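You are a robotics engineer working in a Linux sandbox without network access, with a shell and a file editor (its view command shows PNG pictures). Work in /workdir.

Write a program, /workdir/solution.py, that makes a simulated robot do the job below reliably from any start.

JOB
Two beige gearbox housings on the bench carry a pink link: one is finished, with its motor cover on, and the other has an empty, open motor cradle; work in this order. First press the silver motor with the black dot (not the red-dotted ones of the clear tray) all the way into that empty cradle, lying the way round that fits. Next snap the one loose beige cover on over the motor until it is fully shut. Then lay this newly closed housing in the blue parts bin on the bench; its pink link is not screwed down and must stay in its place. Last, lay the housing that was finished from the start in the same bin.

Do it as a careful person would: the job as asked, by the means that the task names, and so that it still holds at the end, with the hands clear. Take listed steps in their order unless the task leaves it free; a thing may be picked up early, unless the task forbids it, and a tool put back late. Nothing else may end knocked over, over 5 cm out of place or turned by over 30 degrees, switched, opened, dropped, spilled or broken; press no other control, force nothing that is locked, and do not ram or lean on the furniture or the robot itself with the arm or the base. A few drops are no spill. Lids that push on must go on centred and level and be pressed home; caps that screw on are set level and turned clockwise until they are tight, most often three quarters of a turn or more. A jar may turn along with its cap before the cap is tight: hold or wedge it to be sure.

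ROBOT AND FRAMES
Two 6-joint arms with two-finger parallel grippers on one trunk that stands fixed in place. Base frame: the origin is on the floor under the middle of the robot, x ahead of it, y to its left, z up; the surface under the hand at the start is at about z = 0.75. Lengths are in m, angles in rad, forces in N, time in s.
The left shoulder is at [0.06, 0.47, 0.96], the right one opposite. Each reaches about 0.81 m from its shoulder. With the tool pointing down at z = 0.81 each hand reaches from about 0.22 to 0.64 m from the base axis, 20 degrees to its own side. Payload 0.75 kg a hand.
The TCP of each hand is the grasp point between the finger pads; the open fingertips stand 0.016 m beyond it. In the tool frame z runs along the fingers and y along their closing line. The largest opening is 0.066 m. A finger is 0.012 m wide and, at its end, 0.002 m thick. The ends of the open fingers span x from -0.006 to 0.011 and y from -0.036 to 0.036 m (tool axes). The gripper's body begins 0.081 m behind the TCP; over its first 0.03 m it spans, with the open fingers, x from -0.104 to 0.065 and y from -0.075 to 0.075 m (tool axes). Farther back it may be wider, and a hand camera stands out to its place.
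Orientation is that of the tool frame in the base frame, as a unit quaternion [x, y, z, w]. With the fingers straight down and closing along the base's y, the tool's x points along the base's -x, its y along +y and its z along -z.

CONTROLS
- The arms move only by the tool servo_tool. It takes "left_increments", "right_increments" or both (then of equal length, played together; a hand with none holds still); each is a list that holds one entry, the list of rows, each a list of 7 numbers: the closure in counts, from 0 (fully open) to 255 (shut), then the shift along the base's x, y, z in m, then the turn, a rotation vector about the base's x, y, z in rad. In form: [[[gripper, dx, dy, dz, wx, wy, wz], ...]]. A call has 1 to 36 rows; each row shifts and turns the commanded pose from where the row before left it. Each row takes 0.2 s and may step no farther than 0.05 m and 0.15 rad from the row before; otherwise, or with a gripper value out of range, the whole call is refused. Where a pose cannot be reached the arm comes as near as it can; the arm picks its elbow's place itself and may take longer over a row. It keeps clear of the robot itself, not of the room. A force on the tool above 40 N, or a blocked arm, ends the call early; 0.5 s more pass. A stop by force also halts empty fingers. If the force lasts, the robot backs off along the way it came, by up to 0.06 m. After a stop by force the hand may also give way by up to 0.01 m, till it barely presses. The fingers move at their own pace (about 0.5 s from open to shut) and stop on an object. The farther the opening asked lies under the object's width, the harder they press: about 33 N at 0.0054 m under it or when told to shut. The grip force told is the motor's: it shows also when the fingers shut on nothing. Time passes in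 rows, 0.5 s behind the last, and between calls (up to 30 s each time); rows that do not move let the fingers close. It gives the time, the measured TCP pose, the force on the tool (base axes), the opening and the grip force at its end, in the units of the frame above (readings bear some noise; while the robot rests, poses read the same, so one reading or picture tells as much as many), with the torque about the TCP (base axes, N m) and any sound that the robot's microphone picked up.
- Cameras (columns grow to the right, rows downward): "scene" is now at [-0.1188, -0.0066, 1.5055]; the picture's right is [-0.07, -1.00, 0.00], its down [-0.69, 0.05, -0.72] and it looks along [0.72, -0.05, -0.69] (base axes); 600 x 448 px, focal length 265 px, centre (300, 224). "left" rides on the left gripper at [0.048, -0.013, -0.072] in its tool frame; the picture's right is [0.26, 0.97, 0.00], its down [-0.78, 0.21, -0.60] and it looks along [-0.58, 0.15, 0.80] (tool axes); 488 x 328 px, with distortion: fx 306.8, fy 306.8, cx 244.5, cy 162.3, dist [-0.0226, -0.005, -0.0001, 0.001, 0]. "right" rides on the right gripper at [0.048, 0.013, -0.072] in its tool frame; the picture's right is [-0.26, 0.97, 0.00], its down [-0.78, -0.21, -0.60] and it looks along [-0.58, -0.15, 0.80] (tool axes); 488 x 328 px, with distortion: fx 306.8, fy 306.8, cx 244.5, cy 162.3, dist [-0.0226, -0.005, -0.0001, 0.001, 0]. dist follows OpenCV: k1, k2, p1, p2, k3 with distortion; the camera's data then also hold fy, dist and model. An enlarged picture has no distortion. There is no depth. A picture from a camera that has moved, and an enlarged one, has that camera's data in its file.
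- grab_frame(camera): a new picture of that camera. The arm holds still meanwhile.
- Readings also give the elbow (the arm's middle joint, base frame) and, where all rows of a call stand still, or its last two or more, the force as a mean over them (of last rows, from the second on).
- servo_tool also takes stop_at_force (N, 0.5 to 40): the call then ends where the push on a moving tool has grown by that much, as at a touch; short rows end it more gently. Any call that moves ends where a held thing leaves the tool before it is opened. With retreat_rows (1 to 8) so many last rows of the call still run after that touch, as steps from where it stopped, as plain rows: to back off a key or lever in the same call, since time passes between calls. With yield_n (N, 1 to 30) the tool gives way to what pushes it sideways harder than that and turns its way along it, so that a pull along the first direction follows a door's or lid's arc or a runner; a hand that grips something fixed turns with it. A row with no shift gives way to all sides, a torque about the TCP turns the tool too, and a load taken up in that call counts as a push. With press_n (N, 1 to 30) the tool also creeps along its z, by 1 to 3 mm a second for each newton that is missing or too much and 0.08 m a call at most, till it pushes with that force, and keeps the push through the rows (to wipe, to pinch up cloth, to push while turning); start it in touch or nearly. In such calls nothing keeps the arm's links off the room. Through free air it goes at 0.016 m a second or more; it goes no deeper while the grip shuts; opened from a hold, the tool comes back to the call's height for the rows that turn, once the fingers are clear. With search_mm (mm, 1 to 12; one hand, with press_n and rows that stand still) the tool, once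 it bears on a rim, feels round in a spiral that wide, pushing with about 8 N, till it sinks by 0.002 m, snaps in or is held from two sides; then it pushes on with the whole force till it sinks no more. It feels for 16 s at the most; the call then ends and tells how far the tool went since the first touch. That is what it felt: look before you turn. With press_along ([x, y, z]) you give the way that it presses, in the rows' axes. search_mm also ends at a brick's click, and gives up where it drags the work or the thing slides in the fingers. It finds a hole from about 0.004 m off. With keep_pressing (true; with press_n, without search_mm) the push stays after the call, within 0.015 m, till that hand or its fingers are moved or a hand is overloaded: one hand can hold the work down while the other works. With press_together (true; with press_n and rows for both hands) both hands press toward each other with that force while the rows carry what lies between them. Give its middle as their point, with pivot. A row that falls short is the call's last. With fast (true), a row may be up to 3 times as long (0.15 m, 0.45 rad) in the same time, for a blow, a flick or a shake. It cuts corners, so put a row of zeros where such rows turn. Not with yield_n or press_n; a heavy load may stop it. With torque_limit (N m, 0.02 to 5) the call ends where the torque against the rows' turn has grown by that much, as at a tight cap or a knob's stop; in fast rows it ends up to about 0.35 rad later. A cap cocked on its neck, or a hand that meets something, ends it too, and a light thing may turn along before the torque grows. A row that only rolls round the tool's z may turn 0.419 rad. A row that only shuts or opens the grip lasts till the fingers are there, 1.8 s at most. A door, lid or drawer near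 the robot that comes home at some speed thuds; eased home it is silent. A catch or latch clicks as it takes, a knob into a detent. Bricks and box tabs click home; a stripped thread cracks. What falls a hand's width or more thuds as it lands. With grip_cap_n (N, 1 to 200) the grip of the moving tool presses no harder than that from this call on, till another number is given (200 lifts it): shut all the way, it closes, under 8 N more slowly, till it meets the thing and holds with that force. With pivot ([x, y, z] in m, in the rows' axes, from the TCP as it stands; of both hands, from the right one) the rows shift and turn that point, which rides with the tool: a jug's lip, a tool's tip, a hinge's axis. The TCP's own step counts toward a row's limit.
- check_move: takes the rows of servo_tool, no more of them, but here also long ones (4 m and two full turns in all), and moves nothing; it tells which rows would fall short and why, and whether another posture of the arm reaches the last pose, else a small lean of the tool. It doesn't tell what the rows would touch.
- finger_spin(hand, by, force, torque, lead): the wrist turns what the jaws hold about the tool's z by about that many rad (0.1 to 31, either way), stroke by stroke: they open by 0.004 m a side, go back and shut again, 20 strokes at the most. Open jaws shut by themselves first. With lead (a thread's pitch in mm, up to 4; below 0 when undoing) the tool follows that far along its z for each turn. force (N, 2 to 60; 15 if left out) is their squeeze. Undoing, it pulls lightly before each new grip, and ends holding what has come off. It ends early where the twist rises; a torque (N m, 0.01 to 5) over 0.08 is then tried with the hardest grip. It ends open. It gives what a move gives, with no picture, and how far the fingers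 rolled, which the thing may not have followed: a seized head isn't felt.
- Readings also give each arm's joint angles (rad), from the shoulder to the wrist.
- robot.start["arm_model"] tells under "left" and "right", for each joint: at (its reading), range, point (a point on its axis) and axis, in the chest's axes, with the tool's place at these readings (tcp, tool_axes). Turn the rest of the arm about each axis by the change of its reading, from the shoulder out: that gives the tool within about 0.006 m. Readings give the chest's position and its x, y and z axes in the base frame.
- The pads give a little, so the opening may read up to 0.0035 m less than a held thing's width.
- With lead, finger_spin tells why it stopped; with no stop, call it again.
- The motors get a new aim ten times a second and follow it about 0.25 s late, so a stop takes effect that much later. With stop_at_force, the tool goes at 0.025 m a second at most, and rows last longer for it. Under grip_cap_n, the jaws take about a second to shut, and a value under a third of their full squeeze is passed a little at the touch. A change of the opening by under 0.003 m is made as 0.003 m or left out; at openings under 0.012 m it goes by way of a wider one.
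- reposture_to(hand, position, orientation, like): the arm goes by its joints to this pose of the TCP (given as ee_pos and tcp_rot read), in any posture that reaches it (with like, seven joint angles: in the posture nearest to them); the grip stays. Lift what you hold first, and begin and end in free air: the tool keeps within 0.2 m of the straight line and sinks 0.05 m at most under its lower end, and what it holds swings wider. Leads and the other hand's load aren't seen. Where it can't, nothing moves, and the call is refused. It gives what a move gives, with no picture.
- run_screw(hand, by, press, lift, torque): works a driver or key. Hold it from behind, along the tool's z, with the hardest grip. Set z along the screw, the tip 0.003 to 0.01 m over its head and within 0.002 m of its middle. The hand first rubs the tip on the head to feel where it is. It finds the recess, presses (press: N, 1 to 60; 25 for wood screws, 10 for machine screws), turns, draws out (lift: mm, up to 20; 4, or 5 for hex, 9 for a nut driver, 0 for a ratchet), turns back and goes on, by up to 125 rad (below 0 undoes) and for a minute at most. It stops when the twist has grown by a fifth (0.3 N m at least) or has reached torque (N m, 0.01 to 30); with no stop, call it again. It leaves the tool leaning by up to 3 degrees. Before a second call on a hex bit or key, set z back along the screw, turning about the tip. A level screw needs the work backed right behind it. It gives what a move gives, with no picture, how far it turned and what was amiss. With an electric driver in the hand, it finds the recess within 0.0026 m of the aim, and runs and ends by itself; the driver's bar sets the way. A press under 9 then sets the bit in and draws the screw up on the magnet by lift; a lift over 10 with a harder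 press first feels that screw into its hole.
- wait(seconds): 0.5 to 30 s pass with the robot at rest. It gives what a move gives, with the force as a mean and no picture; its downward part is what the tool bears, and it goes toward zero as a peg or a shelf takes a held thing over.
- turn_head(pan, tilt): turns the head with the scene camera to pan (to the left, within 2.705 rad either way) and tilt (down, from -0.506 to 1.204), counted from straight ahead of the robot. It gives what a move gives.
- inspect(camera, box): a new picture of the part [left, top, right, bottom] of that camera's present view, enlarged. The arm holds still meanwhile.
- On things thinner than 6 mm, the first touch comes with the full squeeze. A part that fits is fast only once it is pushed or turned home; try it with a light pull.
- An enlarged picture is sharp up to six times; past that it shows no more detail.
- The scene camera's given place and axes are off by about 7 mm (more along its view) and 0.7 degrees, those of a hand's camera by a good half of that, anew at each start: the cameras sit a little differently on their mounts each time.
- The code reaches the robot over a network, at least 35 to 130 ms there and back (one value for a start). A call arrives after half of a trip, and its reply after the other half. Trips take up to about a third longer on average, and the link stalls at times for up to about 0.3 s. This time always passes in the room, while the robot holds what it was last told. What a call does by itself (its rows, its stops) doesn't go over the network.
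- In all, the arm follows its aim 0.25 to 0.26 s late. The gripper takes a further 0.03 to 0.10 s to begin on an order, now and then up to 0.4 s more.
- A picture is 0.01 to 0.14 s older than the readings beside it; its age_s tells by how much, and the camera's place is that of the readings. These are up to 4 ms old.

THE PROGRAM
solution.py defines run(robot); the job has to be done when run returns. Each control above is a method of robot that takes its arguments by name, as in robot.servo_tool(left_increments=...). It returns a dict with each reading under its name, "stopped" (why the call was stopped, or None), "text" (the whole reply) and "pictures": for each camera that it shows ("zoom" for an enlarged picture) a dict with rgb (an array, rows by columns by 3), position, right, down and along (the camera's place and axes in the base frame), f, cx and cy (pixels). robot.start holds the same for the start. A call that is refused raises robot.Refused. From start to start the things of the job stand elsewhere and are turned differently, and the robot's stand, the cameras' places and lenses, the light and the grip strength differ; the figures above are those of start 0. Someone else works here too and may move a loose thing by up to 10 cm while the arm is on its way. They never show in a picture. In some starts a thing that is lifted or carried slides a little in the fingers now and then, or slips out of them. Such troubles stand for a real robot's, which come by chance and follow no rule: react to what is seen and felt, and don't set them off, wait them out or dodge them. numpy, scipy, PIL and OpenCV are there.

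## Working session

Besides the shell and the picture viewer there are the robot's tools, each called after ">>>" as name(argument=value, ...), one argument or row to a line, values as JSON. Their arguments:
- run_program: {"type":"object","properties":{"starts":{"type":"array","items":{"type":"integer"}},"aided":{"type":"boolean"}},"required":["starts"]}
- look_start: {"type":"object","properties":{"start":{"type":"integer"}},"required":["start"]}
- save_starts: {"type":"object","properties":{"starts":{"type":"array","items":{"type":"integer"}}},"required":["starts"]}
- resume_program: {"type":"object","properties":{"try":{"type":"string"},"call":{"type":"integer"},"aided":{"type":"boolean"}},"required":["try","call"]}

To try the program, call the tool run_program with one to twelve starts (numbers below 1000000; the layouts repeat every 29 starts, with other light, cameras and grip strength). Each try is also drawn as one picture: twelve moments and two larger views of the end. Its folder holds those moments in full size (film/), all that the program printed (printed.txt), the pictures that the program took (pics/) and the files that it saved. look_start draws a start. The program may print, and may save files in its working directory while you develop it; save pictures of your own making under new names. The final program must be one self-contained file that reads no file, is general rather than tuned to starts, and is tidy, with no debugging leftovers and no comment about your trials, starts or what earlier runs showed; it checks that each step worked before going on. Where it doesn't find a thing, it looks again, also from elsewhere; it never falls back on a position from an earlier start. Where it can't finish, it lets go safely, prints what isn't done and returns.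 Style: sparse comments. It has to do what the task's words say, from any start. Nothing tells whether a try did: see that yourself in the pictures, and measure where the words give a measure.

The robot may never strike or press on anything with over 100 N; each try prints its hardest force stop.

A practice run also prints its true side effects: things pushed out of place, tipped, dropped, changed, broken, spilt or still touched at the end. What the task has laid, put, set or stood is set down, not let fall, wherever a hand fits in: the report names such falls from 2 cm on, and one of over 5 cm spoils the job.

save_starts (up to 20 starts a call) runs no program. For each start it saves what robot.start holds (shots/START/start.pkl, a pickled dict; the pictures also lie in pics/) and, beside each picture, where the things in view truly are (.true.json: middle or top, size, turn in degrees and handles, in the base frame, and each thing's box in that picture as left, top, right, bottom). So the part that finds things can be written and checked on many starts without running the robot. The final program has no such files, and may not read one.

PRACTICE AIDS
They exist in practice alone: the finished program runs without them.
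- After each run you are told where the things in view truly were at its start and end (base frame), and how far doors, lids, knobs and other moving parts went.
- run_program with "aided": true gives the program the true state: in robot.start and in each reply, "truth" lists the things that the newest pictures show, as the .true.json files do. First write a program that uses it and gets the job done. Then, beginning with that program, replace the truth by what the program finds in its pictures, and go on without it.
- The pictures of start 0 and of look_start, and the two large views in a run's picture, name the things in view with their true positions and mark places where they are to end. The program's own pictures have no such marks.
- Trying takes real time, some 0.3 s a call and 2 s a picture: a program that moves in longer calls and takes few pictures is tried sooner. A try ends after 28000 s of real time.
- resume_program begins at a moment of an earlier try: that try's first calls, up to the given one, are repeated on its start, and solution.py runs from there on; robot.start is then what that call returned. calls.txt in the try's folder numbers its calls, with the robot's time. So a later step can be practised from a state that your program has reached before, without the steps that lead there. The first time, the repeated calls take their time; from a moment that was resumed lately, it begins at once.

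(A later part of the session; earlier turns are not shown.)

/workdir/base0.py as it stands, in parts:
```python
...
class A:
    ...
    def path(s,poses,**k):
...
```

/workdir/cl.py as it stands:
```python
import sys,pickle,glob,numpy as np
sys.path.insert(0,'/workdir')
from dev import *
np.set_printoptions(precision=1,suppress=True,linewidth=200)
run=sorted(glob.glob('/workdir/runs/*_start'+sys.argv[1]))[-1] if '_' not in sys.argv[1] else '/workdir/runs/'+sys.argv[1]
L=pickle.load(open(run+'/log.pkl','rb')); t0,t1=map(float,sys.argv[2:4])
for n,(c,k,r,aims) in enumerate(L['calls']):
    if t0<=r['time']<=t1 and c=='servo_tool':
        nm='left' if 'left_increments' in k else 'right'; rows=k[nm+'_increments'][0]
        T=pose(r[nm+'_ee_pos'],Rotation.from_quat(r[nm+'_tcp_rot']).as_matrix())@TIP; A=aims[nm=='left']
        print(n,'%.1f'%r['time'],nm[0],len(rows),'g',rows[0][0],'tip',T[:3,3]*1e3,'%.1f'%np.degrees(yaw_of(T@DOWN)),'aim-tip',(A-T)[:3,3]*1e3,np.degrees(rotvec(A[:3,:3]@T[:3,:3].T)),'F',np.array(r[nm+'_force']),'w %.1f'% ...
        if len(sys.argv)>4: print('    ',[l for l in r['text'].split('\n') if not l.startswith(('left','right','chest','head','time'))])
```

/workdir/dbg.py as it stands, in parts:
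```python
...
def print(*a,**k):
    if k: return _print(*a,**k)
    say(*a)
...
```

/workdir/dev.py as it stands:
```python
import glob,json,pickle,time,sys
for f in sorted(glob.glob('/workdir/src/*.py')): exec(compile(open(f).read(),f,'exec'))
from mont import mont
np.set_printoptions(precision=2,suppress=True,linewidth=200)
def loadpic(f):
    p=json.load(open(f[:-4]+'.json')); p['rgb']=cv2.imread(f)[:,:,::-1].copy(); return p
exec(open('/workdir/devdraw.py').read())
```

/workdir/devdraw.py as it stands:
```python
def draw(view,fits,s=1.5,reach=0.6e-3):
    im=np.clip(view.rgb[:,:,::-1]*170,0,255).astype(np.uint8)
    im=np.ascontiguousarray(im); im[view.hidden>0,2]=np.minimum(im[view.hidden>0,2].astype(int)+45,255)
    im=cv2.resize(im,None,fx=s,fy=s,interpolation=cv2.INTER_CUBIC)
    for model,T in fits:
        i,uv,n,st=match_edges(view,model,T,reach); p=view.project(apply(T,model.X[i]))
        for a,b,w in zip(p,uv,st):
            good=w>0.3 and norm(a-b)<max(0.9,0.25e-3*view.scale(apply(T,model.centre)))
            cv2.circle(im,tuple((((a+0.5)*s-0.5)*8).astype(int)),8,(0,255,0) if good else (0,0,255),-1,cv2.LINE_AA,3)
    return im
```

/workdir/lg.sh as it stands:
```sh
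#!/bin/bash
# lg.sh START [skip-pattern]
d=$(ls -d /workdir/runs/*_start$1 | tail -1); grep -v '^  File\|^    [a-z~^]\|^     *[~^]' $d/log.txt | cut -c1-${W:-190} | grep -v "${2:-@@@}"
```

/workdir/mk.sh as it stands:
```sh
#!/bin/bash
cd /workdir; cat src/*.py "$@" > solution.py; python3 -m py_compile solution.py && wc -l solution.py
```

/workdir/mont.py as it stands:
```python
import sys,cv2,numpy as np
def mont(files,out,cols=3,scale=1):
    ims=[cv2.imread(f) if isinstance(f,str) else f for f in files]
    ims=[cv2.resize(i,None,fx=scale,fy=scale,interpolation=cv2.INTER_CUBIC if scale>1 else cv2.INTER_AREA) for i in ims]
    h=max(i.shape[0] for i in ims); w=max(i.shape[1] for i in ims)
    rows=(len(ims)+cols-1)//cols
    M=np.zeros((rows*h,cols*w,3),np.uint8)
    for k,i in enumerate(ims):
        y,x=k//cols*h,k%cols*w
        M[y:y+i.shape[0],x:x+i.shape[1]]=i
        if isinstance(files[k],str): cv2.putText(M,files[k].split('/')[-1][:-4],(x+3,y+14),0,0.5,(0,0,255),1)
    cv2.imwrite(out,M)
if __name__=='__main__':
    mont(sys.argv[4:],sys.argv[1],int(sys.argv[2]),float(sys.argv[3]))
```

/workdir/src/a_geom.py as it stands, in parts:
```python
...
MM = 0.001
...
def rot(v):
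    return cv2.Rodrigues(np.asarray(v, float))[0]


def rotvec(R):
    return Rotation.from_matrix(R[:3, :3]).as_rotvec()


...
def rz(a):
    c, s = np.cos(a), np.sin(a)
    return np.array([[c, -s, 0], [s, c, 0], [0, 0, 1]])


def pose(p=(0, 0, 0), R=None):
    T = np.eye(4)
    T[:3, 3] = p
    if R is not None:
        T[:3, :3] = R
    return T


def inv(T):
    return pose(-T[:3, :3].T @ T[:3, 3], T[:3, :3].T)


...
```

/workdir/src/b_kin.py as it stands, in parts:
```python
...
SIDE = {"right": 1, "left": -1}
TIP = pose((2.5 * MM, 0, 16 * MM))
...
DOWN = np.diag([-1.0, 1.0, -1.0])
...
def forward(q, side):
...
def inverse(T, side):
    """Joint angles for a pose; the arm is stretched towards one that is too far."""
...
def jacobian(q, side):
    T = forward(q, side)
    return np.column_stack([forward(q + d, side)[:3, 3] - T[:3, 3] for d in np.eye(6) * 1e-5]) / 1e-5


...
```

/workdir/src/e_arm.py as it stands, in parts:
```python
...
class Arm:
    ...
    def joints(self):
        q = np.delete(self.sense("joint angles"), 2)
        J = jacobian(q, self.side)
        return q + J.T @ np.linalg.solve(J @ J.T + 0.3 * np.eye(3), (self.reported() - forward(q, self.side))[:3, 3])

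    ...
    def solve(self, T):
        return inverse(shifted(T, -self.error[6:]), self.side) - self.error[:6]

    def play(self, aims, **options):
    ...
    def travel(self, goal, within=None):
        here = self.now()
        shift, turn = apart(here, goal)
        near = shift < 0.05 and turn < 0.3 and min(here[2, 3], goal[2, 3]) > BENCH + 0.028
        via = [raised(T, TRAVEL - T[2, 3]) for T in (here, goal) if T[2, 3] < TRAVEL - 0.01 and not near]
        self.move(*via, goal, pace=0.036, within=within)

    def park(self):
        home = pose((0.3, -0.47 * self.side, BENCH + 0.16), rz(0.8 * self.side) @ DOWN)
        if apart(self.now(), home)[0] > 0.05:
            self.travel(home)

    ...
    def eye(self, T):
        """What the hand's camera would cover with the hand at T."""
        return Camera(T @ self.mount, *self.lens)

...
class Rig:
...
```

```bash
cd /workdir && sed -i 's/yaw_of(T@DOWN)/yaw_of(T[:3,:3]@DOWN)/' cl.py && python3 cl.py 21 108 195 t | grep -v '^     \[\]'
```

```text
24 108.3 r 3 g 255 tip [ 283.2 -179.9  787.7] 80.6 aim-tip [3.7 4.2 1.4] [ 1.  -1.1 -0. ] F [-0.7 -0.1 -3.4] w 18.6  
25 110.2 r 5 g 255 tip [ 283.4 -181.3  768.9] 81.0 aim-tip [4.2 5.6 1.8] [ 1.1 -1.3 -0.2] F [-1.4 -3.1 -3.9] w 18.6  
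26 111.4 r 3 g 255 tip [ 285.7 -178.3  771.2] 81.0 aim-tip [2.6 3.5 0.1] [ 0.7 -1.1 -0.1] F [ 2.4  3.  -2.6] w 18.6  
27 112.7 r 3 g 255 tip [ 282.9 -181.9  769.2] 81.1 aim-tip [5.  6.4 1.6] [ 1.2 -1.3 -0.1] F [-5.  -8.  -3.3] w 18.6  
28 113.9 r 3 g 255 tip [ 284.5 -180.2  769.7] 81.1 aim-tip [4.1 5.4 1.4] [ 1.  -1.2 -0.1] F [-1.5 -3.2 -3.4] w 18.6  
29 115.2 r 3 g 255 tip [ 284.6 -179.7  770.5] 80.8 aim-tip [4.  4.9 0.7] [ 0.9 -1.1  0.2] F [ 0.5  0.4 -3.4] w 18.6  
30 116.9 r 3 g 255 tip [ 285.6 -178.4  768.6] 81.0 aim-tip [ 3.   3.8 -1.9] [ 0.7 -0.8 -0. ] F [-1.7 -2.1  0.4] w 18.6  
31 118.1 r 3 g 255 tip [ 285.7 -178.3  768.2] 81.1 aim-tip [ 2.5  3.3 -2.6] [ 0.5 -0.8 -0.1] F [-4.2 -4.5 -1.2] w 18.6  
32 119.4 r 3 g 255 tip [ 285.9 -178.4  767.6] 81.2 aim-tip [ 2.1  3.  -2.9] [ 0.4 -0.8 -0.3] F [-1.3 -3.7  1. ] w 18.6  
33 120.6 r 3 g 255 tip [ 285.8 -178.5  767.2] 80.7 aim-tip [ 1.9  2.9 -3. ] [ 0.3 -0.6  0.2] F [-2.7 -4.5  2.5] w 18.6  
34 121.8 r 3 g 255 tip [ 285.6 -178.6  767.1] 80.9 aim-tip [ 2.   3.  -3.4] [ 0.4 -0.5  0.1] F [-0.9 -2.9  1.9] w 18.6  
35 124.0 r 6 g 255 tip [ 285.8 -178.8  765.6] 81.0 aim-tip [ 2.   3.4 -3.2] [ 0.5 -0.8  0. ] F [-3.4 -5.4  1.1] w 18.6  
36 125.2 r 3 g 255 tip [ 285.8 -178.9  765.6] 81.3 aim-tip [ 1.6  3.  -3.5] [ 0.5 -0.7 -0.1] F [-2.3 -2.8  1.7] w 18.6  
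37 126.5 r 3 g 255 tip [ 285.8 -178.9  765.5] 80.8 aim-tip [ 1.4  2.8 -3.7] [ 0.3 -0.7  0.2] F [-1.2 -1.   4.6] w 18.6  
38 127.9 r 3 g 255 tip [ 285.8 -178.8  765.5] 81.0 aim-tip [ 1.2  2.5 -3.8] [ 0.3 -0.5  0.1] F [-1.8 -4.6  4.3] w 18.6  
39 129.3 r 3 g 255 tip [ 285.7 -178.9  765.5] 81.0 aim-tip [ 1.   2.5 -3.9] [ 0.2 -0.7  0.1] F [-2.5 -3.5  3.4] w 18.6  
40 131.8 r 8 g 255 tip [ 286.1 -178.8  766. ] 81.0 aim-tip [ 1.1  2.4 -5.7] [ 0.3 -0.4  0.2] F [-3.  -4.   7.5] w 18.6  
41 133.0 r 3 g 255 tip [ 286.4 -178.8  765.9] 81.6 aim-tip [ 0.4  2.1 -7.2] [ 0.2 -0.4 -0.1] F [-2.7 -3.4 10.9] w 18.6  
42 134.3 r 3 g 255 tip [ 286.4 -178.5  765.9] 81.0 aim-tip [ 0.2  1.6 -8.1] [ 0.  -0.4  0.2] F [-2.6 -3.6 12.3] w 18.6  
43 135.6 r 3 g 255 tip [ 286.4 -178.4  765.9] 81.3 aim-tip [-0.2  1.3 -8.7] [-0.  -0.3  0. ] F [-3.6 -6.7 12.5] w 18.6  
44 136.8 r 3 g 255 tip [ 286.5 -178.3  765.9] 81.1 aim-tip [-0.4  1.  -9.3] [-0.1 -0.2  0.2] F [-3.  -5.4 14. ] w 18.6  
45 138.7 r 5 g 255 tip [ 286.5 -177.9  766.6] 81.2 aim-tip [ -0.1   0.7 -10.6] [-0.1 -0.1  0.1] F [ -8.  -10.8  13.4] w 18.6  
46 140.0 r 3 g 255 tip [ 286.6 -177.8  766.5] 81.2 aim-tip [ -0.4  -0.1 -12. ] [-0.2  0.1  0.1] F [ -8.2 -11.1  16.2] w 18.6  
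47 141.2 r 3 g 255 tip [ 286.8 -177.7  766.5] 81.2 aim-tip [ -0.7  -0.7 -13. ] [-0.2  0.2  0.2] F [-4.6 -5.5 19.4] w 18.6  
48 142.5 r 3 g 255 tip [ 286.9 -177.7  766.5] 81.3 aim-tip [ -1.1  -1.  -13.7] [-0.5  0.3  0.1] F [-1.5 -0.6 19.2] w 18.6  
49 143.7 r 3 g 255 tip [ 287.  -177.6  766.5] 81.2 aim-tip [ -1.4  -1.3 -14.3] [-0.5  0.4  0.1] F [ 1.5  2.6 21.8] w 18.6  
50 145.2 r 3 g 255 tip [ 287.1 -177.5  766.5] 81.3 aim-tip [ -1.6  -1.7 -15.3] [-0.5  0.2  0.2] F [-1.9 -3.6 21.7] w 18.6  
51 146.4 r 3 g 255 tip [ 287.2 -177.5  766.4] 81.4 aim-tip [ -2.2  -2.2 -16.5] [-0.7  0.5  0.1] F [-2.6 -3.8 23.9] w 18.6  
52 147.7 r 3 g 255 tip [ 287.3 -177.4  766.4] 81.4 aim-tip [ -2.7  -2.9 -17.4] [-0.8  0.6  0. ] F [-1.8 -1.2 23. ] w 18.6  
53 148.9 r 3 g 255 tip [ 287.4 -177.4  766.4] 81.1 aim-tip [ -3.1  -3.3 -18.2] [-0.9  0.8  0.3] F [-3.1 -0.9 24.4] w 18.6  
54 150.2 r 3 g 255 tip [ 287.5 -177.4  766.4] 81.3 aim-tip [ -3.5  -3.7 -18.9] [-0.9  0.8  0.2] F [ 0.5  1.4 24.9] w 18.6  
55 152.1 r 2 g 162 tip [ 287.7 -177.1  767.3] 81.2 aim-tip [ -3.7  -4.  -19.7] [-1.1  0.7  0.3] F [-2.6 -2.8  0.7] w 23.8  
56 153.7 r 5 g 162 tip [ 283.2 -181.9  770. ] 81.6 aim-tip [ 2.4  2.8 -0.1] [ 0.7 -1.  -0.1] F [ 0.8  2.1 -0.5] w 23.8  
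57 155.0 r 3 g 23 tip [ 285.  -187.5  786.5] 81.3 aim-tip [2.1 3.3 0.3] [ 0.7 -0.9 -0. ] F [ 1.5  3.6 -0.9] w 59.7  
58 157.0 r 6 g 232 tip [ 285.9 -176.9  784.9] 79.2 aim-tip [ 2.3  3.3 -1.8] [ 0.6 -0.8  0.1] F [1.7 4.1 2. ] w 5.1  
59 158.2 r 3 g 232 tip [ 285.5 -177.3  780.1] 79.2 aim-tip [3.5 4.1 2.8] [ 0.9 -1.2  0.1] F [-0.5  0.  -4.3] w 5.1  
60 159.5 r 3 g 232 tip [ 287.1 -175.5  786.1] 79.2 aim-tip [ 2.4  2.7 -1. ] [ 0.4 -0.8  0.1] F [-0.1  0.7 -0.8] w 5.1  
61 160.7 r 3 g 232 tip [ 286.4 -177.6  782.9] 79.5 aim-tip [2.8 4.4 1.5] [ 0.9 -1.  -0.1] F [ 2.1  2.4 -3. ] w 5.1  
62 162.0 r 3 g 232 tip [ 287.2 -175.8  785.5] 79.4 aim-tip [ 2.2  2.9 -0.7] [ 0.6 -0.8 -0.1] F [4.2 4.1 0. ] w 5.1  
63 163.4 r 4 g 232 tip [ 285.8 -178.7  772.1] 79.2 aim-tip [3.4 5.8 2.5] [ 1.1 -1.   0.1] F [ 3.   3.4 -3.9] w 5.1  
64 164.8 r 3 g 232 tip [ 287.8 -175.   775.9] 79.2 aim-tip [ 1.9  3.1 -0.3] [ 0.7 -0.8  0.1] F [ 3.1  5.5 -0.9] w 5.1  
65 166.1 r 3 g 232 tip [ 284.9 -178.2  772.1] 79.2 aim-tip [4.4 5.9 3.1] [ 1.3 -1.3  0.1] F [-0.4  0.2 -3.9] w 5.1  
66 167.4 r 3 g 232 tip [ 287.6 -174.6  776.2] 79.2 aim-tip [ 2.2  2.8 -0.4] [ 0.6 -1.   0. ] F [-0.9 -2.5 -2.2] w 5.1  
67 168.6 r 3 g 232 tip [ 285.8 -177.7  773.1] 79.2 aim-tip [3.7 5.4 2.2] [ 1.  -1.1  0.1] F [-1.8 -3.  -3.7] w 5.1  
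68 173.3 r 20 g 232 tip [ 293.7 -174.1  751.2] 79.2 aim-tip [-4.1  1.7 24.1] [-0.3  0.1  0. ] F [-1.2 -5.9 19.3] w 5.1 {'press_n': 15} 
69 174.6 r 3 g 232 tip [ 293.7 -174.1  751.2] 79.2 aim-tip [-4.1  1.7 24.1] [-0.3  0.1  0. ] F [-1.9 -6.8 20.3] w 5.1  
70 176.0 r 4 g 232 tip [ 285.5 -174.4  781.7] 79.4 aim-tip [ 4.3  2.3 12. ] [ 0.8 -0.9 -0.2] F [-1.8 -2.1 -2.2] w 5.1  
71 177.8 r 6 g 23 tip [ 284.4 -185.2  779.7] 81.3 aim-tip [ 5.5  4.2 14.8] [ 1.1 -1.3 -0.1] F [-2.6 -4.8 -3.1] w 59.9  
72 179.9 r 6 g 232 tip [ 282.6 -177.9  788.3] 70.2 aim-tip [ 3.6  2.2 11.4] [ 0.7 -0.9 -0. ] F [1.  1.3 0.1] w 6.5  
73 181.2 r 3 g 232 tip [ 279.3 -182.6  782.4] 70.1 aim-tip [ 5.4  4.9 14.6] [ 1.3 -1.3  0.1] F [-2.  -3.4 -4. ] w 6.5  
74 182.4 r 3 g 232 tip [ 282.6 -177.9  786.9] 70.4 aim-tip [ 3.   1.6 11.9] [ 0.7 -0.9 -0.1] F [6.5 8.2 0.1] w 6.5  
75 183.7 r 3 g 232 tip [ 279.6 -182.   784. ] 70.1 aim-tip [ 5.4  4.9 14.1] [ 1.3 -1.1  0. ] F [-3.1 -7.2 -2.2] w 6.5  
76 184.9 r 3 g 232 tip [ 281.7 -178.7  787. ] 70.0 aim-tip [ 3.6  2.3 11.6] [ 0.8 -0.9  0.2] F [1.7 1.5 0.7] w 6.5  
77 186.4 r 4 g 232 tip [ 280.7 -179.7  773.7] 70.1 aim-tip [ 4.6  3.3 14.4] [ 1.2 -1.3  0.2] F [-1.  -2.4 -3. ] w 6.5  
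78 187.7 r 3 g 232 tip [ 281.7 -178.2  776.6] 70.4 aim-tip [ 3.7  1.7 12.3] [ 0.7 -1.  -0.1] F [-0.1 -0.7 -2.6] w 6.5  
79 189.0 r 3 g 232 tip [ 280.  -181.4  772.8] 70.4 aim-tip [ 5.1  4.3 15.7] [ 1.3 -1.4 -0. ] F [ 3.2  4.6 -3.5] w 6.5  
80 190.2 r 3 g 232 tip [ 281.6 -179.   776.9] 70.2 aim-tip [ 3.9  2.5 12.5] [ 0.7 -0.9  0.1] F [2.5 2.3 0.1] w 6.5  
81 191.5 r 3 g 232 tip [ 281.  -179.9  774.7] 70.1 aim-tip [ 4.3  3.2 14.3] [ 1.  -1.1  0.2] F [ 1.1 -0.8 -3.3] w 6.5  
82 193.9 r 20 g 232 tip [ 284.5 -176.3  751.2] 70.5 aim-tip [ 0.8 -0.4 37.8] [ 0.2 -0.4 -0.3] F [-1.8 -1.7  4. ] w 6.7 {'press_n': 25} stopped in row 9 (right hand): the force on the tool passed its limit at 51 N (the readings are from after the stop); the commanded pose is now the measured one
     ['stops so far: 1, the hardest at 51 N', 'stopped in row 9 (right hand): the force on the tool passed its limit at 51 N (the readings are from after the stop); the commanded pose is now the measured one']
```

```bash
cd /workdir && cat > dv/jf.py <<'EOF'
import sys,pickle,glob,numpy as np
sys.path.insert(0,'/workdir')
from dev import *
np.set_printoptions(precision=1,suppress=True,linewidth=220)
def data(run):
    L=pickle.load(open(run+'/log.pkl','rb')); out=[]; prev={}
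    for n,(c,k,r,aims) in enumerate(L['calls']):
        if c!='servo_tool': continue
        nm='left' if 'left_increments' in k else 'right'; rows=np.array(k[nm+'_increments'][0]); side=SIDE[nm]
        T=pose(r[nm+'_ee_pos'],Rotation.from_quat(r[nm+'_tcp_rot']).as_matrix())@TIP; A=aims[nm=='left']
        q=np.delete(r[nm+'_joint angles'],2); J=jacobian(q,side)
        q=q+J.T@np.linalg.solve(J@J.T+0.3*np.eye(3),(T-forward(q,side))[:3,3])
        B=A@inv(TIP); B=pose(B[:3,3]-rows[-1,1:4],rot(rows[-1,4:]).T@B[:3,:3])@TIP
        if nm in prev: out.append((r['time'],nm,len(rows),prev[nm],q,inverse(B,side),inverse(A,side)))
        prev[nm]=q
    return out
if __name__=='__main__':
    t0,t1=map(float,sys.argv[2:4])
    for t,nm,n,q0,q,c,a in data('/workdir/runs/'+sys.argv[1]):
        if t0<=t<=t1: print('%.1f'%t,nm[0],'%2d'%n,'q',np.round(q[[1,2,4]],2).tolist(),*['| %7.1f %6.1f %6.1f'%((q-q0)[j]*1e3,(c-q)[j]*1e3,(c-a)[j]*1e3) for j in (0,1,2,4)])
EOF
echo "moved lag frictionlead (mrad) for j0 j1 j2 j4"; python3 dv/jf.py 017_start21 15 120
```

```text
moved lag frictionlead (mrad) for j0 j1 j2 j4
27.8 r 36 q [0.57, 1.58, 1.23] |  1110.9    0.8    2.8 |   841.1    8.2   22.2 |  -748.5   11.7    9.1 |   117.3  -27.7   -3.0
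31.4 r 13 q [0.19, 2.17, 0.51] |  -262.6   -7.9   -2.8 |  -377.2   19.3   22.2 |   596.8   11.1    9.1 |  -710.3  -21.7   -3.0
39.6 r 36 q [0.25, 1.9, 0.99] |    57.4   11.0   -4.1 |    55.9   69.1   -1.6 |  -277.9   38.9    2.5 |   476.3 -122.7   -5.8
41.6 r  7 q [0.33, 1.93, 0.9] |    11.2    6.6    2.8 |    78.6   14.3   22.2 |    32.4   13.0    9.1 |   -89.0  -31.0   -3.0
46.7 r 21 q [0.62, 1.48, 1.29] |   -16.1   -2.3   -2.8 |   293.9    4.8   22.2 |  -452.2   17.6    9.1 |   390.0  -31.7   -3.0
54.0 r 32 q [-0.26, 2.29, 1.1] |  -870.9    1.8   -2.8 |  -883.8  -12.4  -22.2 |   808.0   22.4    9.1 |  -194.1  -34.3   -3.0
61.9 l 36 q [0.78, 1.23, 1.38] |  1099.5   -2.2    2.8 |  1079.9   10.1   21.8 | -1083.9   14.5    9.0 |   245.1  -31.2   -3.0
65.9 l 15 q [0.35, 1.93, 0.64] |  -276.1   -9.8   -2.8 |  -439.5   21.5   21.6 |   698.0   14.6    9.0 |  -738.0  -23.6   -3.0
74.0 l 36 q [0.4, 1.65, 1.12] |    68.6    8.3   -3.9 |    59.4   60.1   -0.9 |  -272.0   46.2    1.7 |   476.0 -124.9   -5.3
76.0 l  7 q [0.47, 1.69, 1.04] |     9.9    5.2    2.8 |    68.2   14.4   21.6 |    33.2   20.4    9.0 |   -79.9  -42.6   -3.0
80.9 l 20 q [0.79, 1.17, 1.44] |    -5.2   -5.7   -2.8 |   313.7    6.9   21.6 |  -515.2   20.6    9.0 |   406.1  -37.2   -3.0
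88.4 l 32 q [-0.3, 2.32, 1.12] |  -915.9    4.8   -2.8 | -1086.8   -5.5  -21.6 |  1148.9   25.9    9.0 |  -328.1  -45.4   -3.0
93.6 r 23 q [0.66, 1.45, 1.05] |  1119.0    1.1    2.8 |   928.3    9.6   21.8 |  -831.2    7.2    9.1 |   -46.8  -18.1   -3.0
95.4 r  4 q [0.71, 1.43, 1.01] |   -45.1   -4.2   -2.8 |    49.2    8.1   21.5 |   -25.8  -11.6   -9.1 |   -46.0  -14.0   -3.0
96.9 r  3 q [0.71, 1.43, 1.0] |    -0.2   -1.3    0.0 |    -0.4  -13.0   -0.0 |    -0.5  -15.9   -9.3 |    -1.2   -1.0    3.0
98.2 r  3 q [0.71, 1.43, 1.01] |     0.2   -1.5    0.0 |    -0.1  -12.9    0.0 |    -2.0  -16.0  -10.0 |     8.0   -3.9    4.2
99.7 r  4 q [0.74, 1.43, 0.98] |    -0.1   -1.4    0.0 |    23.4   11.0   21.5 |     5.6    1.0   10.2 |   -27.7  -13.4   -4.3
100.9 r  3 q [0.74, 1.43, 0.98] |     0.1   -1.5    0.0 |     0.7   11.7   21.5 |    -2.2  -18.1   -8.9 |    -1.1  -12.8   -4.3
102.6 r  4 q [0.74, 1.43, 0.98] |    -0.1   -1.3    0.0 |    -0.0   -9.8    0.0 |    -1.0   -8.2    0.0 |    -0.0   -8.5    0.0
107.0 r 19 q [0.35, 2.0, 0.79] |  -195.9   -1.7   -2.8 |  -387.0  -22.9  -21.5 |   573.6    9.9    9.3 |  -192.3  -24.2   -4.3
108.3 r  3 q [0.36, 2.01, 0.78] |     1.8    4.6    2.8 |    14.1   15.1   21.3 |     7.3   10.6    9.3 |    -8.8  -26.8   -4.3
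110.2 r  5 q [0.41, 2.02, 0.72] |    -4.8    1.5   -2.9 |    42.3   14.0   19.1 |    14.3    7.8    9.3 |   -60.9  -27.5   -4.3
111.4 r  3 q [0.4, 2.02, 0.72] |     2.9    6.0    2.7 |    -2.5  -22.3  -19.0 |    -5.6   -6.8   -9.3 |    -2.2  -26.6   -4.3
112.7 r  3 q [0.4, 2.03, 0.72] |     0.0    3.2   -0.0 |     0.0   15.9   18.6 |    10.1    2.6    8.7 |     0.0  -22.2    0.0
113.9 r  3 q [0.41, 2.02, 0.72] |     0.2    3.1    0.0 |     2.1   14.3   18.8 |    -6.7   -9.9   -8.2 |     0.2  -22.3   -0.0
115.2 r  3 q [0.4, 2.02, 0.72] |    -0.1    3.2    0.0 |    -2.0  -21.5  -18.8 |     0.2   -2.0    0.0 |    -1.9  -20.5   -0.0
116.9 r  3 q [0.41, 2.02, 0.71] |    -6.7   -0.9   -2.7 |     5.0   22.8   18.6 |    -0.3   -1.4    0.0 |   -10.2  -26.6   -4.3
118.1 r  3 q [0.41, 2.02, 0.71] |    -2.4    0.8   -2.8 |     0.3   26.1   19.2 |     0.0   -1.4    0.0 |    -0.1  -22.1    0.0
119.4 r  3 q [0.41, 2.02, 0.71] |     0.0    6.7    2.8 |     2.2   26.6   19.5 |    -1.6    0.3    0.0 |     0.2  -22.3    0.0
```

```bash
cd /workdir && cat > dv/kfit.py <<'EOF'
import sys,pickle,glob,numpy as np
sys.path.insert(0,'/workdir')
from dev import *
np.set_printoptions(precision=2,suppress=True,linewidth=220)
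def jac6(q,side):
    T=forward(q,side)@inv(TIP); cols=[]
    for d in np.eye(6)*1e-5:
        S=forward(q+d,side)@inv(TIP); cols.append(np.r_[(S-T)[:3,3],rotvec(S[:3,:3]@T[:3,:3].T)]/1e-5)
    return np.array(cols).T
L=pickle.load(open('/workdir/runs/'+sys.argv[1]+'/log.pkl','rb')); t0,t1=map(float,sys.argv[2:4]); X=[];Y=[]
for n,(c,k,r,aims) in enumerate(L['calls']):
    if c!='servo_tool' or not t0<=r['time']<=t1: continue
    nm='left' if 'left_increments' in k else 'right'; side=SIDE[nm]
    T=pose(r[nm+'_ee_pos'],Rotation.from_quat(r[nm+'_tcp_rot']).as_matrix())@TIP; A=aims[nm=='left']
    q=np.delete(r[nm+'_joint angles'],2); J=jacobian(q,side); q=q+J.T@np.linalg.solve(J@J.T+0.3*np.eye(3),(T-forward(q,side))[:3,3])
    tau=-jac6(q,side).T@np.r_[r[nm+'_force'],r[nm+'_ft_torque']]
    X.append(inverse(A,side)-q);Y.append(tau)
    if len(sys.argv)>4: print('%.1f'%r['time'],X[-1]*1e3,tau)
X=np.array(X);Y=np.array(Y)
for j in range(6):
    p=np.polyfit(X[:,j],Y[:,j],1); print(j,'K %.0f off %.2f res %.2f range %.1f'%(*p,np.std(Y[:,j]-np.polyval(p,X[:,j])),np.ptp(X[:,j])*1e3))
EOF
python3 dv/kfit.py 017_start21 108 151 v
```

```text
108.3 [  1.83  -6.18   1.31  -7.75 -22.44   7.03] [-0.04 -0.96 -0.54 -0.23  0.28 -0.14]
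110.2 [  4.31  -5.12  -1.52  -9.31 -23.22  14.31] [ 0.36 -1.58 -1.74  0.04 -0.22 -0.06]
111.4 [  3.25  -3.29   2.46  -8.12 -22.27  12.12] [ 0.03 -0.48  0.94 -0.04  0.59 -0.  ]
112.7 [  3.22  -2.77  -6.17  -9.07 -22.18  10.36] [ 0.34 -2.45 -4.25  0.1  -1.46 -0.01]
113.9 [  3.05  -4.54  -1.69  -6.89 -22.34  11.89] [ 0.3  -1.5  -1.77  0.02 -0.32 -0.02]
115.2 [  3.19  -2.77  -2.    -9.62 -20.48   9.06] [ 0.19 -1.16 -0.41 -0.1   0.12 -0.13]
116.9 [  1.85   4.27  -1.37  -2.68 -22.28   5.1 ] [-0.04 -0.13 -0.88  0.07 -0.34  0.02]
118.1 [  3.6    6.94  -1.38  -9.32 -22.11  13.79] [-0.13 -1.06 -2.39 -0.12 -0.76 -0.08]
119.4 [  3.88   7.08   0.25  -8.51 -22.26  15.53] [ 0.49  0.15 -0.96  0.12 -0.3  -0.02]
120.6 [  3.95   8.98  -3.26  -7.07 -17.08   6.21] [ 0.28  0.33 -1.42  0.05 -0.71 -0.04]
121.8 [  2.48   8.71  -1.75  -4.82 -20.14   6.58] [ 0.52  0.23 -0.81 -0.   -0.53 -0.13]
124.0 [  3.84   6.57  -0.84  -8.36 -20.64   7.99] [ 0.21 -0.33 -2.08  0.07 -0.88  0.01]
125.2 [  2.16   7.1    0.27  -2.88 -21.79   8.93] [-0.11  0.19 -1.    0.05 -0.54  0.06]
126.5 [  3.64   7.31   0.59  -7.29 -20.43   7.28] [-0.13  1.65  0.42 -0.06 -0.16  0.  ]
127.9 [  3.38   7.51   1.01  -4.14 -20.06   4.83] [ 0.55  0.94 -1.01  0.14 -0.83 -0.04]
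129.3 [  5.44   7.67   1.26  -8.5  -19.84  12.81] [ 0.05  0.71 -0.96  0.04 -0.69  0.01]
131.8 [  4.18  11.84   0.28  -7.06 -22.19   5.35] [ 0.05  1.86 -0.81 -0.02 -1.33 -0.03]
133.0 [  3.41  16.01   0.13  -5.46 -23.72  13.28] [-0.08  3.48  0.28  0.19 -1.11  0.  ]
134.3 [  4.43  18.32   0.02  -4.98 -22.64   6.14] [-0.01  3.88  0.37  0.26 -1.29  0.01]
135.6 [  3.24  20.05   0.07  -4.22 -22.53   6.91] [ 0.44  3.69 -0.57  0.22 -1.62 -0.01]
136.8 [  4.71  21.17   1.54  -5.9  -22.74   8.48] [ 0.36  4.53  0.29  0.17 -1.38 -0.04]
138.7 [  1.84  23.64  -0.29  -2.45 -23.25   3.66] [ 0.01  3.08 -2.72  0.12 -2.83 -0.02]
140.0 [  0.34  27.52   0.02  -1.12 -23.63   0.41] [ 0.02  4.06 -2.41  0.15 -3.06 -0.03]
141.2 [  0.89  29.97   0.25  -0.43 -23.77  -0.59] [-0.2   6.3   0.63  0.29 -2.09 -0.02]
142.5 [  0.73  31.86   0.31   0.24 -23.86   4.23] [-0.36  7.01  2.66  0.28 -1.22 -0.02]
143.7 [  0.88  33.56   0.44  -1.03 -23.91   3.05] [-0.15  8.35  4.43  0.44 -0.93 -0.04]
145.2 [  2.68  35.41   2.43  -3.15 -27.48   3.27] [ 0.32  7.54  2.01  0.32 -1.93 -0.08]
146.4 [ -0.05  38.     3.4    1.04 -27.58   3.6 ] [ 0.09  8.69  2.56  0.46 -1.75 -0.12]
147.7 [  1.    40.09   4.42   0.05 -28.25   3.85] [-0.33  8.74  3.37  0.43 -1.27 -0.07]
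148.9 [  1.03  42.27   3.57   0.42 -26.76  -0.93] [-0.75  8.99  3.21  0.18 -1.61 -0.08]
150.2 [  1.08  44.04   3.79   0.76 -26.72   2.81] [-0.23  9.36  4.34  0.57 -1.41 -0.01]
0 K 107 off -0.22 res 0.25 range 5.5
1 K 236 off -0.94 res 0.81 range 50.2
2 K 740 off -0.22 res 1.37 range 10.6
3 K 40 off 0.33 res 0.11 range 10.7
4 K 152 off 2.45 res 0.73 range 11.2
5 K 2 off -0.05 res 0.05 range 16.5
```

```bash
cd /workdir && cat > exp5.py <<'EOF'

def run(robot):
    rig=Rig(robot); arm=rig.arms[0]; rig.arms[1].park()
    out=open('log.txt','w'); np.set_printoptions(precision=1,suppress=True,linewidth=250)
    for p in ((0.29,-0.17,0.80),(0.38,0.0,0.80)):
        arm.travel(pose(p,rz(1.0)@DOWN),within=2*MM)
        def go(c,n=2):
            arm.play([forward(c,1)]*n); return arm.joints()
        for j,f,d in ((1,0.018,0.002),(2,0.006,0.0015),(4,0.001,0.001),(0,0.001,0.001),(3,0.001,0.001)):
            for s in (1,-1):
                q=q0=arm.joints(); c=q+arm.lead[:,0]; res=[]; 
                for k in range(9):
                    cc=c.copy(); cc[j]+=s*(f+k*d); q1=go(cc); res.append((q1-q)[j]*1e3); q=q1
                lag=(cc-q)[j]*1e3
                q1=go(q+arm.lead[:,0])
                print('j',j,s,'steps',np.array(res),'lag %.1f'%lag,'others',(q-q0)*1e3,'relax',(q1-q)*1e3,file=out,flush=True)
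        for j,f in ((1,0.02),(2,0.009),(4,0.003)):
          for ramp in (1,5):
            res=[]
            for s in (1,1,-1,-1,1,-1):
                q=arm.joints(); c=q+arm.lead[:,0]; e=np.eye(6)[j]*s
                arm.play([forward(c+e*(0.6*f+(0.4*f+0.004)*(k+1)/ramp),1) for k in range(ramp)]+[forward(c+e*(f+0.004),1),forward(c,1)])
                res.append((arm.joints()-q)[j]*1e3)
            print('j',j,'ramp',ramp,np.array(res),file=out,flush=True)
EOF
./mk.sh exp5.py
```

```text
1366 solution.py
```

>>> run_program(
  starts=[21],
)

```text
start 21: the program ran to its end; ended at 351 s after 281 calls; force stops 0; side effects: none; picture: runs/018_start21/film.png
truly, at the start (base frame, m): black-dotted motor middle [0.28, -0.028, 0.757], turned 80.0 degrees; motor cradle of the housing with a loose link top [0.285, -0.176, 0.752], turned 171.0 degrees; housing with a loose link middle [0.275, -0.138, 0.761], turned 171.0 degrees; pin bin top [0.52, -0.06, 0.754], turned 90.0 degrees; closed motor housing middle [0.308, 0.105, 0.761], turned 179.0 degrees; motor cover middle [0.31, 0.064, 0.767], turned 179.0 degrees; toy motor middle [0.323, 0.069, 0.759], turned 179.0 degrees; motor cover middle [0.37, 0.05, 0.756], turned 90.0 degrees; pin bin middle [0.52, -0.06, 0.787], turned 90.0 degrees; bare housing middle [0.511, 0.196, 0.761], turned 81.0 degrees; reject dish middle [0.49, -0.215, 0.762], turned 90.0 degrees; marker pen middle [0.56, -0.22, 0.759], turned 102.0 degrees; screw tray middle [0.565, 0.325, 0.758], turned 93.0 degrees; toy motor middle [0.675, -0.169, 0.772], turned 92.0 degrees; parts scale middle [0.545, -0.42, 0.759], turned 90.0 degrees; toy motor middle [0.675, -0.194, 0.772], turned 91.0 degrees
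truly, at the end (base frame, m): black-dotted motor middle [0.28, -0.028, 0.757], turned 80.0 degrees; motor cradle of the housing with a loose link top [0.285, -0.176, 0.752], turned 171.0 degrees; housing with a loose link middle [0.275, -0.138, 0.761], turned 171.0 degrees; pin bin top [0.528, -0.061, 0.754], turned 89.0 degrees; closed motor housing middle [0.308, 0.105, 0.761], turned 179.0 degrees; motor cover middle [0.37, 0.05, 0.756], turned 90.0 degrees; motor cover middle [0.31, 0.064, 0.767], turned 179.0 degrees; toy motor middle [0.323, 0.069, 0.759], turned 179.0 degrees; washer-head screw middle [0.305, 0.09, 0.766], turned 179.0 degrees; crank link middle [0.294, 0.089, 0.767], turned 179.0 degrees; pin bin middle [0.528, -0.061, 0.787], turned 89.0 degrees; bare housing middle [0.509, 0.447, 0.761], turned 94.0 degrees; bare housing middle [0.514, 0.515, 0.761], turned 87.0 degrees; bare housing middle [0.511, 0.196, 0.761], turned 81.0 degrees; reject dish middle [0.49, -0.215, 0.762], turned 90.0 degrees; screw tray middle [0.565, 0.325, 0.758], turned 93.0 degrees
```

```bash
cd /workdir && W=250 ./lg.sh 21
```

```text
j 1 1 steps [ 1.9  3.3  1.7  2.8  0.6  6.7 -0.   0.1  2. ] lag 16.2 others [ 0.3 19.1 -0.2  0.1 -3.2 -2. ] relax [ 0.1  1.5 -0.4  0.  -0.1  0. ]
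j 1 -1 steps [-0.1 -1.4 -0.2 -0.2 -4.9 -0.1 -2.1 -1.7  0.1] lag -22.0 others [  0.2 -10.7  -2.6   1.1   0.2  -3. ] relax [ 0.  -0.2 -0.2  0.  -0.1  0. ]
j 2 1 steps [ 2.8 -0.6  0.8  0.1  2.3  3.4  0.3  0.2  0.9] lag 4.6 others [ 1.4 -0.7 10.2 -0.2 -2.  -0. ] relax [-0.   0.1  0.2 -0.   0.1 -0. ]
j 2 -1 steps [-3.2 -0.3 -1.6 -0.4 -1.6 -3.1 -3.  -0.5 -3.3] lag -4.2 others [ -0.2  -0.  -17.1   3.9   3.   -4. ] relax [ 0.  -0.2 -0.3  0.  -0.1 -0. ]
j 4 1 steps [-0.1 -0.9 -0.1 -0.   0.3  0.   5.1 -0.  -0.1] lag -14.0 others [ 0.1 -0.2 -1.9  0.1  4.2  0. ] relax [ 0.  -0.1 -0.1  0.  -0.   0. ]
j 4 -1 steps [ 0.1 -0.  -0.1 -0.1  0.2 -0.1 -0.1  0.2 -9. ] lag -18.8 others [-0.1  0.4 -4.8  3.  -9.  -3. ] relax [ 0.  -0.1 -0.1  0.  -0.   0. ]
j 0 1 steps [0.  0.1 0.4 1.4 3.2 0.2 0.3 0.1 1.4] lag 6.4 others [ 7.   0.1 -1.8  0.  -2.9  3. ] relax [0.1 0.  0.  0.  0.  0. ]
j 0 -1 steps [-0.1 -0.   0.  -0.1 -1.9 -0.  -0.8 -0.1 -2.3] lag 0.6 others [-5.2 -0.1 -1.4 -0.1 -2.2 -0. ] relax [ 0.2  0.   0.2  0.1 -1.9  2. ]
j 3 1 steps [-0.9  0.  -0.2  0.  -0.   0.   4.9  0.  -0. ] lag -0.9 others [ 1.8 -0.1 -4.   3.9  2.  -0. ] relax [ 0.9  0.1 -0.1 -0.  -0.1  2. ]
j 3 -1 steps [-0.   0.   0.  -0.   0.  -0.  -0.  -1.9 -7. ] lag -6.1 others [ 0.4 -0.1 -2.3 -8.9 -0.2  0. ] relax [ 0.   0.1 -0.7  0.   0.1  0. ]
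j 1 ramp 1 [ 9.8 11.9 -1.6  0.2 10.5 -0.3]
j 1 ramp 5 [10.3 12.4 -1.3 -2.3 12.  -2.9]
j 2 ramp 1 [ 5.2  2.  -4.8 -7.   1.5 -3.6]
j 2 ramp 5 [ 4.8  4.2 -2.1 -8.9  3.5 -1.8]
j 4 ramp 1 [ 3.8 -5.  -3.8 -7.   0.  -2.9]
j 4 ramp 5 [-2.  -0.  -1.8 -3.  -0.2 -5.1]
j 1 1 steps [-0.1  2.5  0.   0.3  0.9  1.4  0.3  0.2  0.2] lag 7.9 others [ 0.1  5.8  9.5  0.  -9.9  0. ] relax [-0.3  0.1  0.  -0.1  3.  -0. ]
j 1 -1 steps [-0.4 -0.3 -1.3 -0.2 -1.5 -5.1 -0.3 -1.1  0.1] lag -44.2 others [ -0.1 -10.2 -11.   -0.   13.1  -0. ] relax [ 0.2 -0.3 -0.2 -1.9  1.   0. ]
j 2 1 steps [ 1.8  1.8  3.3  2.1  0.  -0.2  0.   0.   2. ] lag 6.5 others [ 0.2 -2.1 10.7  0.1  5.8  0. ] relax [-0.   0.3 -3.9 -0.   6.9 -0. ]
j 2 -1 steps [-13.2  -1.8  -1.9  -0.    0.   -0.   -0.1  -1.8  -0.3] lag 0.4 others [  0.1  -0.4 -19.2   0.    7.    0. ] relax [ 0.1  0.2 -0.8  0.1  3.   0. ]
j 4 1 steps [-1.9 -0.1  7.1  0.1  0.1 -0.  -0.   0.   0. ] lag -5.4 others [-0.  -1.9  1.2 -0.   5.2  0. ] relax [0.  0.  0.1 0.  0.1 0. ]
j 4 -1 steps [-0.   0.   1.7  0.1 -0.1  0.2 -0.1 -9.9 -0.2] lag -10.0 others [-0.3 -1.8  1.9 -0.1 -8.2 -0. ] relax [-0.   0.1  0.1 -0.   0.  -0. ]
j 0 1 steps [ 0.1 -0.   0.1  1.6  1.6  3.1  0.1  0.5  0.1] lag 4.0 others [ 7.1 -2.   3.4 -1.  -2.1  0. ] relax [ 1.1 -1.   0.6 -0.4  0.1 -0. ]
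j 0 -1 steps [ 0.1  0.  -0.  -1.2 -0.  -1.8 -1.4 -0.3 -0. ] lag -2.2 others [-4.7 -0.7 -2.4  0.1  6.9 -3. ] relax [ 0.4 -0.2 -0.1 -1.8 -0.   2. ]
j 3 1 steps [ 0.   0.   1.9  0.  -0.   0.  -0.   0.  -0.2] lag 2.0 others [ 0.6 -0.9 -8.4  1.8  9.  -0. ] relax [ 0.1 -0.3 -2.2  0.   6.9  0. ]
j 3 -1 steps [-0.  0. -2. -0. -0.  0. -0. -0. -7.] lag -5.3 others [ 0.3 -1.9  0.2 -8.9  5.1  0. ] relax [-0.  -0.2 -3.2 -0.   2.9 -0. ]
j 1 ramp 1 [ 0.2 -0.1  0.2 -0.2  2.1 -0.2]
j 1 ramp 5 [ 1.4  7.5 -0.3 -1.3  1.9 -0.9]
j 2 ramp 1 [  3.3  -6.9 -15.1 -12.8   6.9 -14.9]
j 2 ramp 5 [ -2.3   0.1 -17.9 -15.   -4.2 -24. ]
j 4 ramp 1 [20.1 17.  10.  11.2 16.  21.9]
j 4 ramp 5 [35.1 29.8 23.  38.2 37.8  0.1]
```

```bash
cd /workdir && cat > exp5.py <<'EOF'

def run(robot):
    rig=Rig(robot); arm=rig.arms[0]; rig.arms[1].park()
    out=open('log.txt','w'); np.set_printoptions(precision=1,suppress=True,linewidth=250)
    p=(0.29,-0.17,0.80)
    arm.travel(pose(p,rz(1.0)@DOWN),within=2*MM)
    c=arm.joints()+arm.lead[:,0]
    for wig in (0,0.06):
        def go(c):
            arm.play([forward(c+np.eye(6)[5]*wig,1),forward(c,1),forward(c,1)]); return arm.joints()
        for j,f,d in ((4,0.001,0.0015),(0,0.001,0.001),(2,0.007,0.0015),(1,0.02,0.002)):
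            q=q0=go(c)
            for s,seq in ((1,range(12)),(-1,range(-6,10))):
                res=[]; lag=[]; oth=[]
                for k in seq:
                    cc=c.copy(); cc[j]+=s*(f+k*d); q1=go(cc); res.append((q1-q)[j]*1e3); lag.append((cc-q1)[j]*1e3); oth.append(np.delete(q1-q,[j,5])*1e3); q=q1
                print('wig',wig,'j',j,s,'steps',np.array(res),'lag %.1f'%lag[-1],'others',np.abs(oth).sum(0),file=out,flush=True)
EOF
./mk.sh exp5.py
```

```text
1359 solution.py
```

>>> run_program(
  starts=[21],
)

```text
start 21: the program ran to its end; ended at 302 s after 236 calls; force stops 0; side effects: none; picture: runs/019_start21/film.png
truly, at the start (base frame, m): black-dotted motor middle [0.28, -0.028, 0.757], turned 80.0 degrees; motor cradle of the housing with a loose link top [0.285, -0.176, 0.752], turned 171.0 degrees; housing with a loose link middle [0.275, -0.138, 0.761], turned 171.0 degrees; pin bin top [0.52, -0.06, 0.754], turned 90.0 degrees; closed motor housing middle [0.308, 0.105, 0.761], turned 179.0 degrees; motor cover middle [0.31, 0.064, 0.767], turned 179.0 degrees; toy motor middle [0.323, 0.069, 0.759], turned 179.0 degrees; motor cover middle [0.37, 0.05, 0.756], turned 90.0 degrees; pin bin middle [0.52, -0.06, 0.787], turned 90.0 degrees; bare housing middle [0.511, 0.196, 0.761], turned 81.0 degrees; reject dish middle [0.49, -0.215, 0.762], turned 90.0 degrees; marker pen middle [0.56, -0.22, 0.759], turned 102.0 degrees; screw tray middle [0.565, 0.325, 0.758], turned 93.0 degrees; toy motor middle [0.675, -0.169, 0.772], turned 92.0 degrees; parts scale middle [0.545, -0.42, 0.759], turned 90.0 degrees; toy motor middle [0.675, -0.194, 0.772], turned 91.0 degrees
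truly, at the end (base frame, m): black-dotted motor middle [0.28, -0.028, 0.757], turned 80.0 degrees; motor cradle of the housing with a loose link top [0.285, -0.176, 0.752], turned 171.0 degrees; housing with a loose link middle [0.275, -0.138, 0.761], turned 171.0 degrees; pin bin top [0.52, -0.06, 0.754], turned 90.0 degrees; closed motor housing middle [0.308, 0.105, 0.761], turned 179.0 degrees; crank link middle [0.259, -0.152, 0.767], turned 171.0 degrees; reject dish middle [0.49, -0.215, 0.762], turned 90.0 degrees; motor cover middle [0.31, 0.064, 0.767], turned 179.0 degrees; motor cover middle [0.37, 0.05, 0.756], turned 90.0 degrees; toy motor middle [0.323, 0.069, 0.759], turned 179.0 degrees; pin bin middle [0.52, -0.06, 0.787], turned 90.0 degrees; bare housing middle [0.509, 0.447, 0.761], turned 94.0 degrees; marker pen middle [0.56, -0.22, 0.759], turned 102.0 degrees; bare housing middle [0.514, 0.515, 0.761], turned 87.0 degrees; screw tray middle [0.565, 0.325, 0.758], turned 93.0 degrees; parts scale middle [0.545, -0.42, 0.759], turned 90.0 degrees
```

```bash
cd /workdir && W=250 ./lg.sh 21
```

```text
wig 0 j 4 1 steps [ 0.  -0.9  0.   0.9  0.   8.9  0.1 -0.   0.   0.   5.  -0. ] lag -14.4 others [0.8 0.6 1.5 7.1]
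wig 0 j 4 -1 steps [ -0.    0.2  -0.1  -0.1  -7.1  -0.   -0.1 -13.8   0.1  -0.3   0.    0.   -0.    0.3  -0.   -0.1] lag -25.3 others [2.2 1.8 6.3 9.4]
wig 0 j 0 1 steps [ 0.  -0.   0.3  0.1  0.   1.7 -0.   3.1  0.1 -0.1 -0.   0.4] lag 9.3 others [2.1 2.6 5.6 2.6]
wig 0 j 0 -1 steps [-1.5 -0.2 -0.1 -3.7 -0.1 -0.  -2.8 -0.  -0.  -0.  -1.7 -0.  -1.9 -0.  -0.1 -0. ] lag -0.5 others [ 1.6  7.   4.7 17.1]
wig 0 j 2 1 steps [1.3 1.6 0.4 3.9 0.2 3.3 1.2 0.7 1.6 0.8 2.1 1.6] lag 3.1 others [3.4 2.8 1.2 4.9]
wig 0 j 2 -1 steps [-6.3 -3.8 -1.1 -2.3 -4.7 -0.5 -2.  -1.6 -1.  -1.9 -1.8 -0.4 -1.7 -1.1 -2.2 -1.9] lag -6.4 others [1.4 2.2 0.6 2.4]
wig 0 j 1 1 steps [11.8  0.3  1.7  3.8  3.  -0.   0.3  5.4  0.1  1.2  5.1  0.1] lag 12.5 others [1.2 7.1 0.4 3.2]
wig 0 j 1 -1 steps [-17.1  -1.6  -0.2  -4.7  -0.6  -0.2  -3.8  -0.7  -0.   -4.2  -3.   -1.6  -0.2  -0.3  -4.8  -1.6] lag -22.9 others [ 1.2  6.7  5.3 23.9]
wig 0.06 j 4 1 steps [ 1.1 -1.  -0.2  1.1  2.  -0.2  0.1  9.1 -0.   0.3  0.1 -0. ] lag -11.6 others [ 0.5  5.6  5.9 12. ]
wig 0.06 j 4 -1 steps [-9.2 -0.3  0.3 -0.1  1.8  0.  -1.9 -4.8 -0.1 -0.1 -4.  -0.1 -1.  -0.  -4.   0. ] lag -20.3 others [ 4.2  4.3  6.8 39.6]
wig 0.06 j 0 1 steps [-0.   0.   0.1 -0.   1.9  0.4  1.5  0.1  2.   1.1  0.2  1.6] lag 7.7 others [ 1.6  3.   1.8 16.5]
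wig 0.06 j 0 -1 steps [-3.1 -3.9  0.   0.2 -1.8 -0.2 -1.  -0.2 -0.  -1.5 -1.9 -0.3 -2.4  0.3 -1.3  0.1] lag 2.7 others [ 2.4  2.4  9.7 34.2]
wig 0.06 j 2 1 steps [2.2 0.8 0.3 1.7 3.7 0.3 1.4 1.6 2.1 3.  0.3 1.6] lag 4.8 others [2.5 2.3 0.5 1.6]
wig 0.06 j 2 -1 steps [-5.1 -8.7 -1.2 -0.6 -1.  -3.9 -0.1 -1.  -1.7 -0.8 -1.8 -3.  -1.3 -2.2 -1.6 -0.3] lag -4.8 others [ 2.6  2.6  5.4 13. ]
wig 0.06 j 1 1 steps [10.   6.5  2.3 -0.1  3.   0.1  1.7  1.8  2.3  0.9  2.1  3.6] lag 8.8 others [ 2.5 10.2  8.4 19.4]
wig 0.06 j 1 -1 steps [-16.   -3.3  -1.4  -3.8  -3.   -0.6  -1.7  -2.9  -0.4  -1.7  -2.2  -2.7  -0.4  -5.5  -0.4  -2.8] lag -22.5 others [ 6.3  3.9 52.5  7.8]
```

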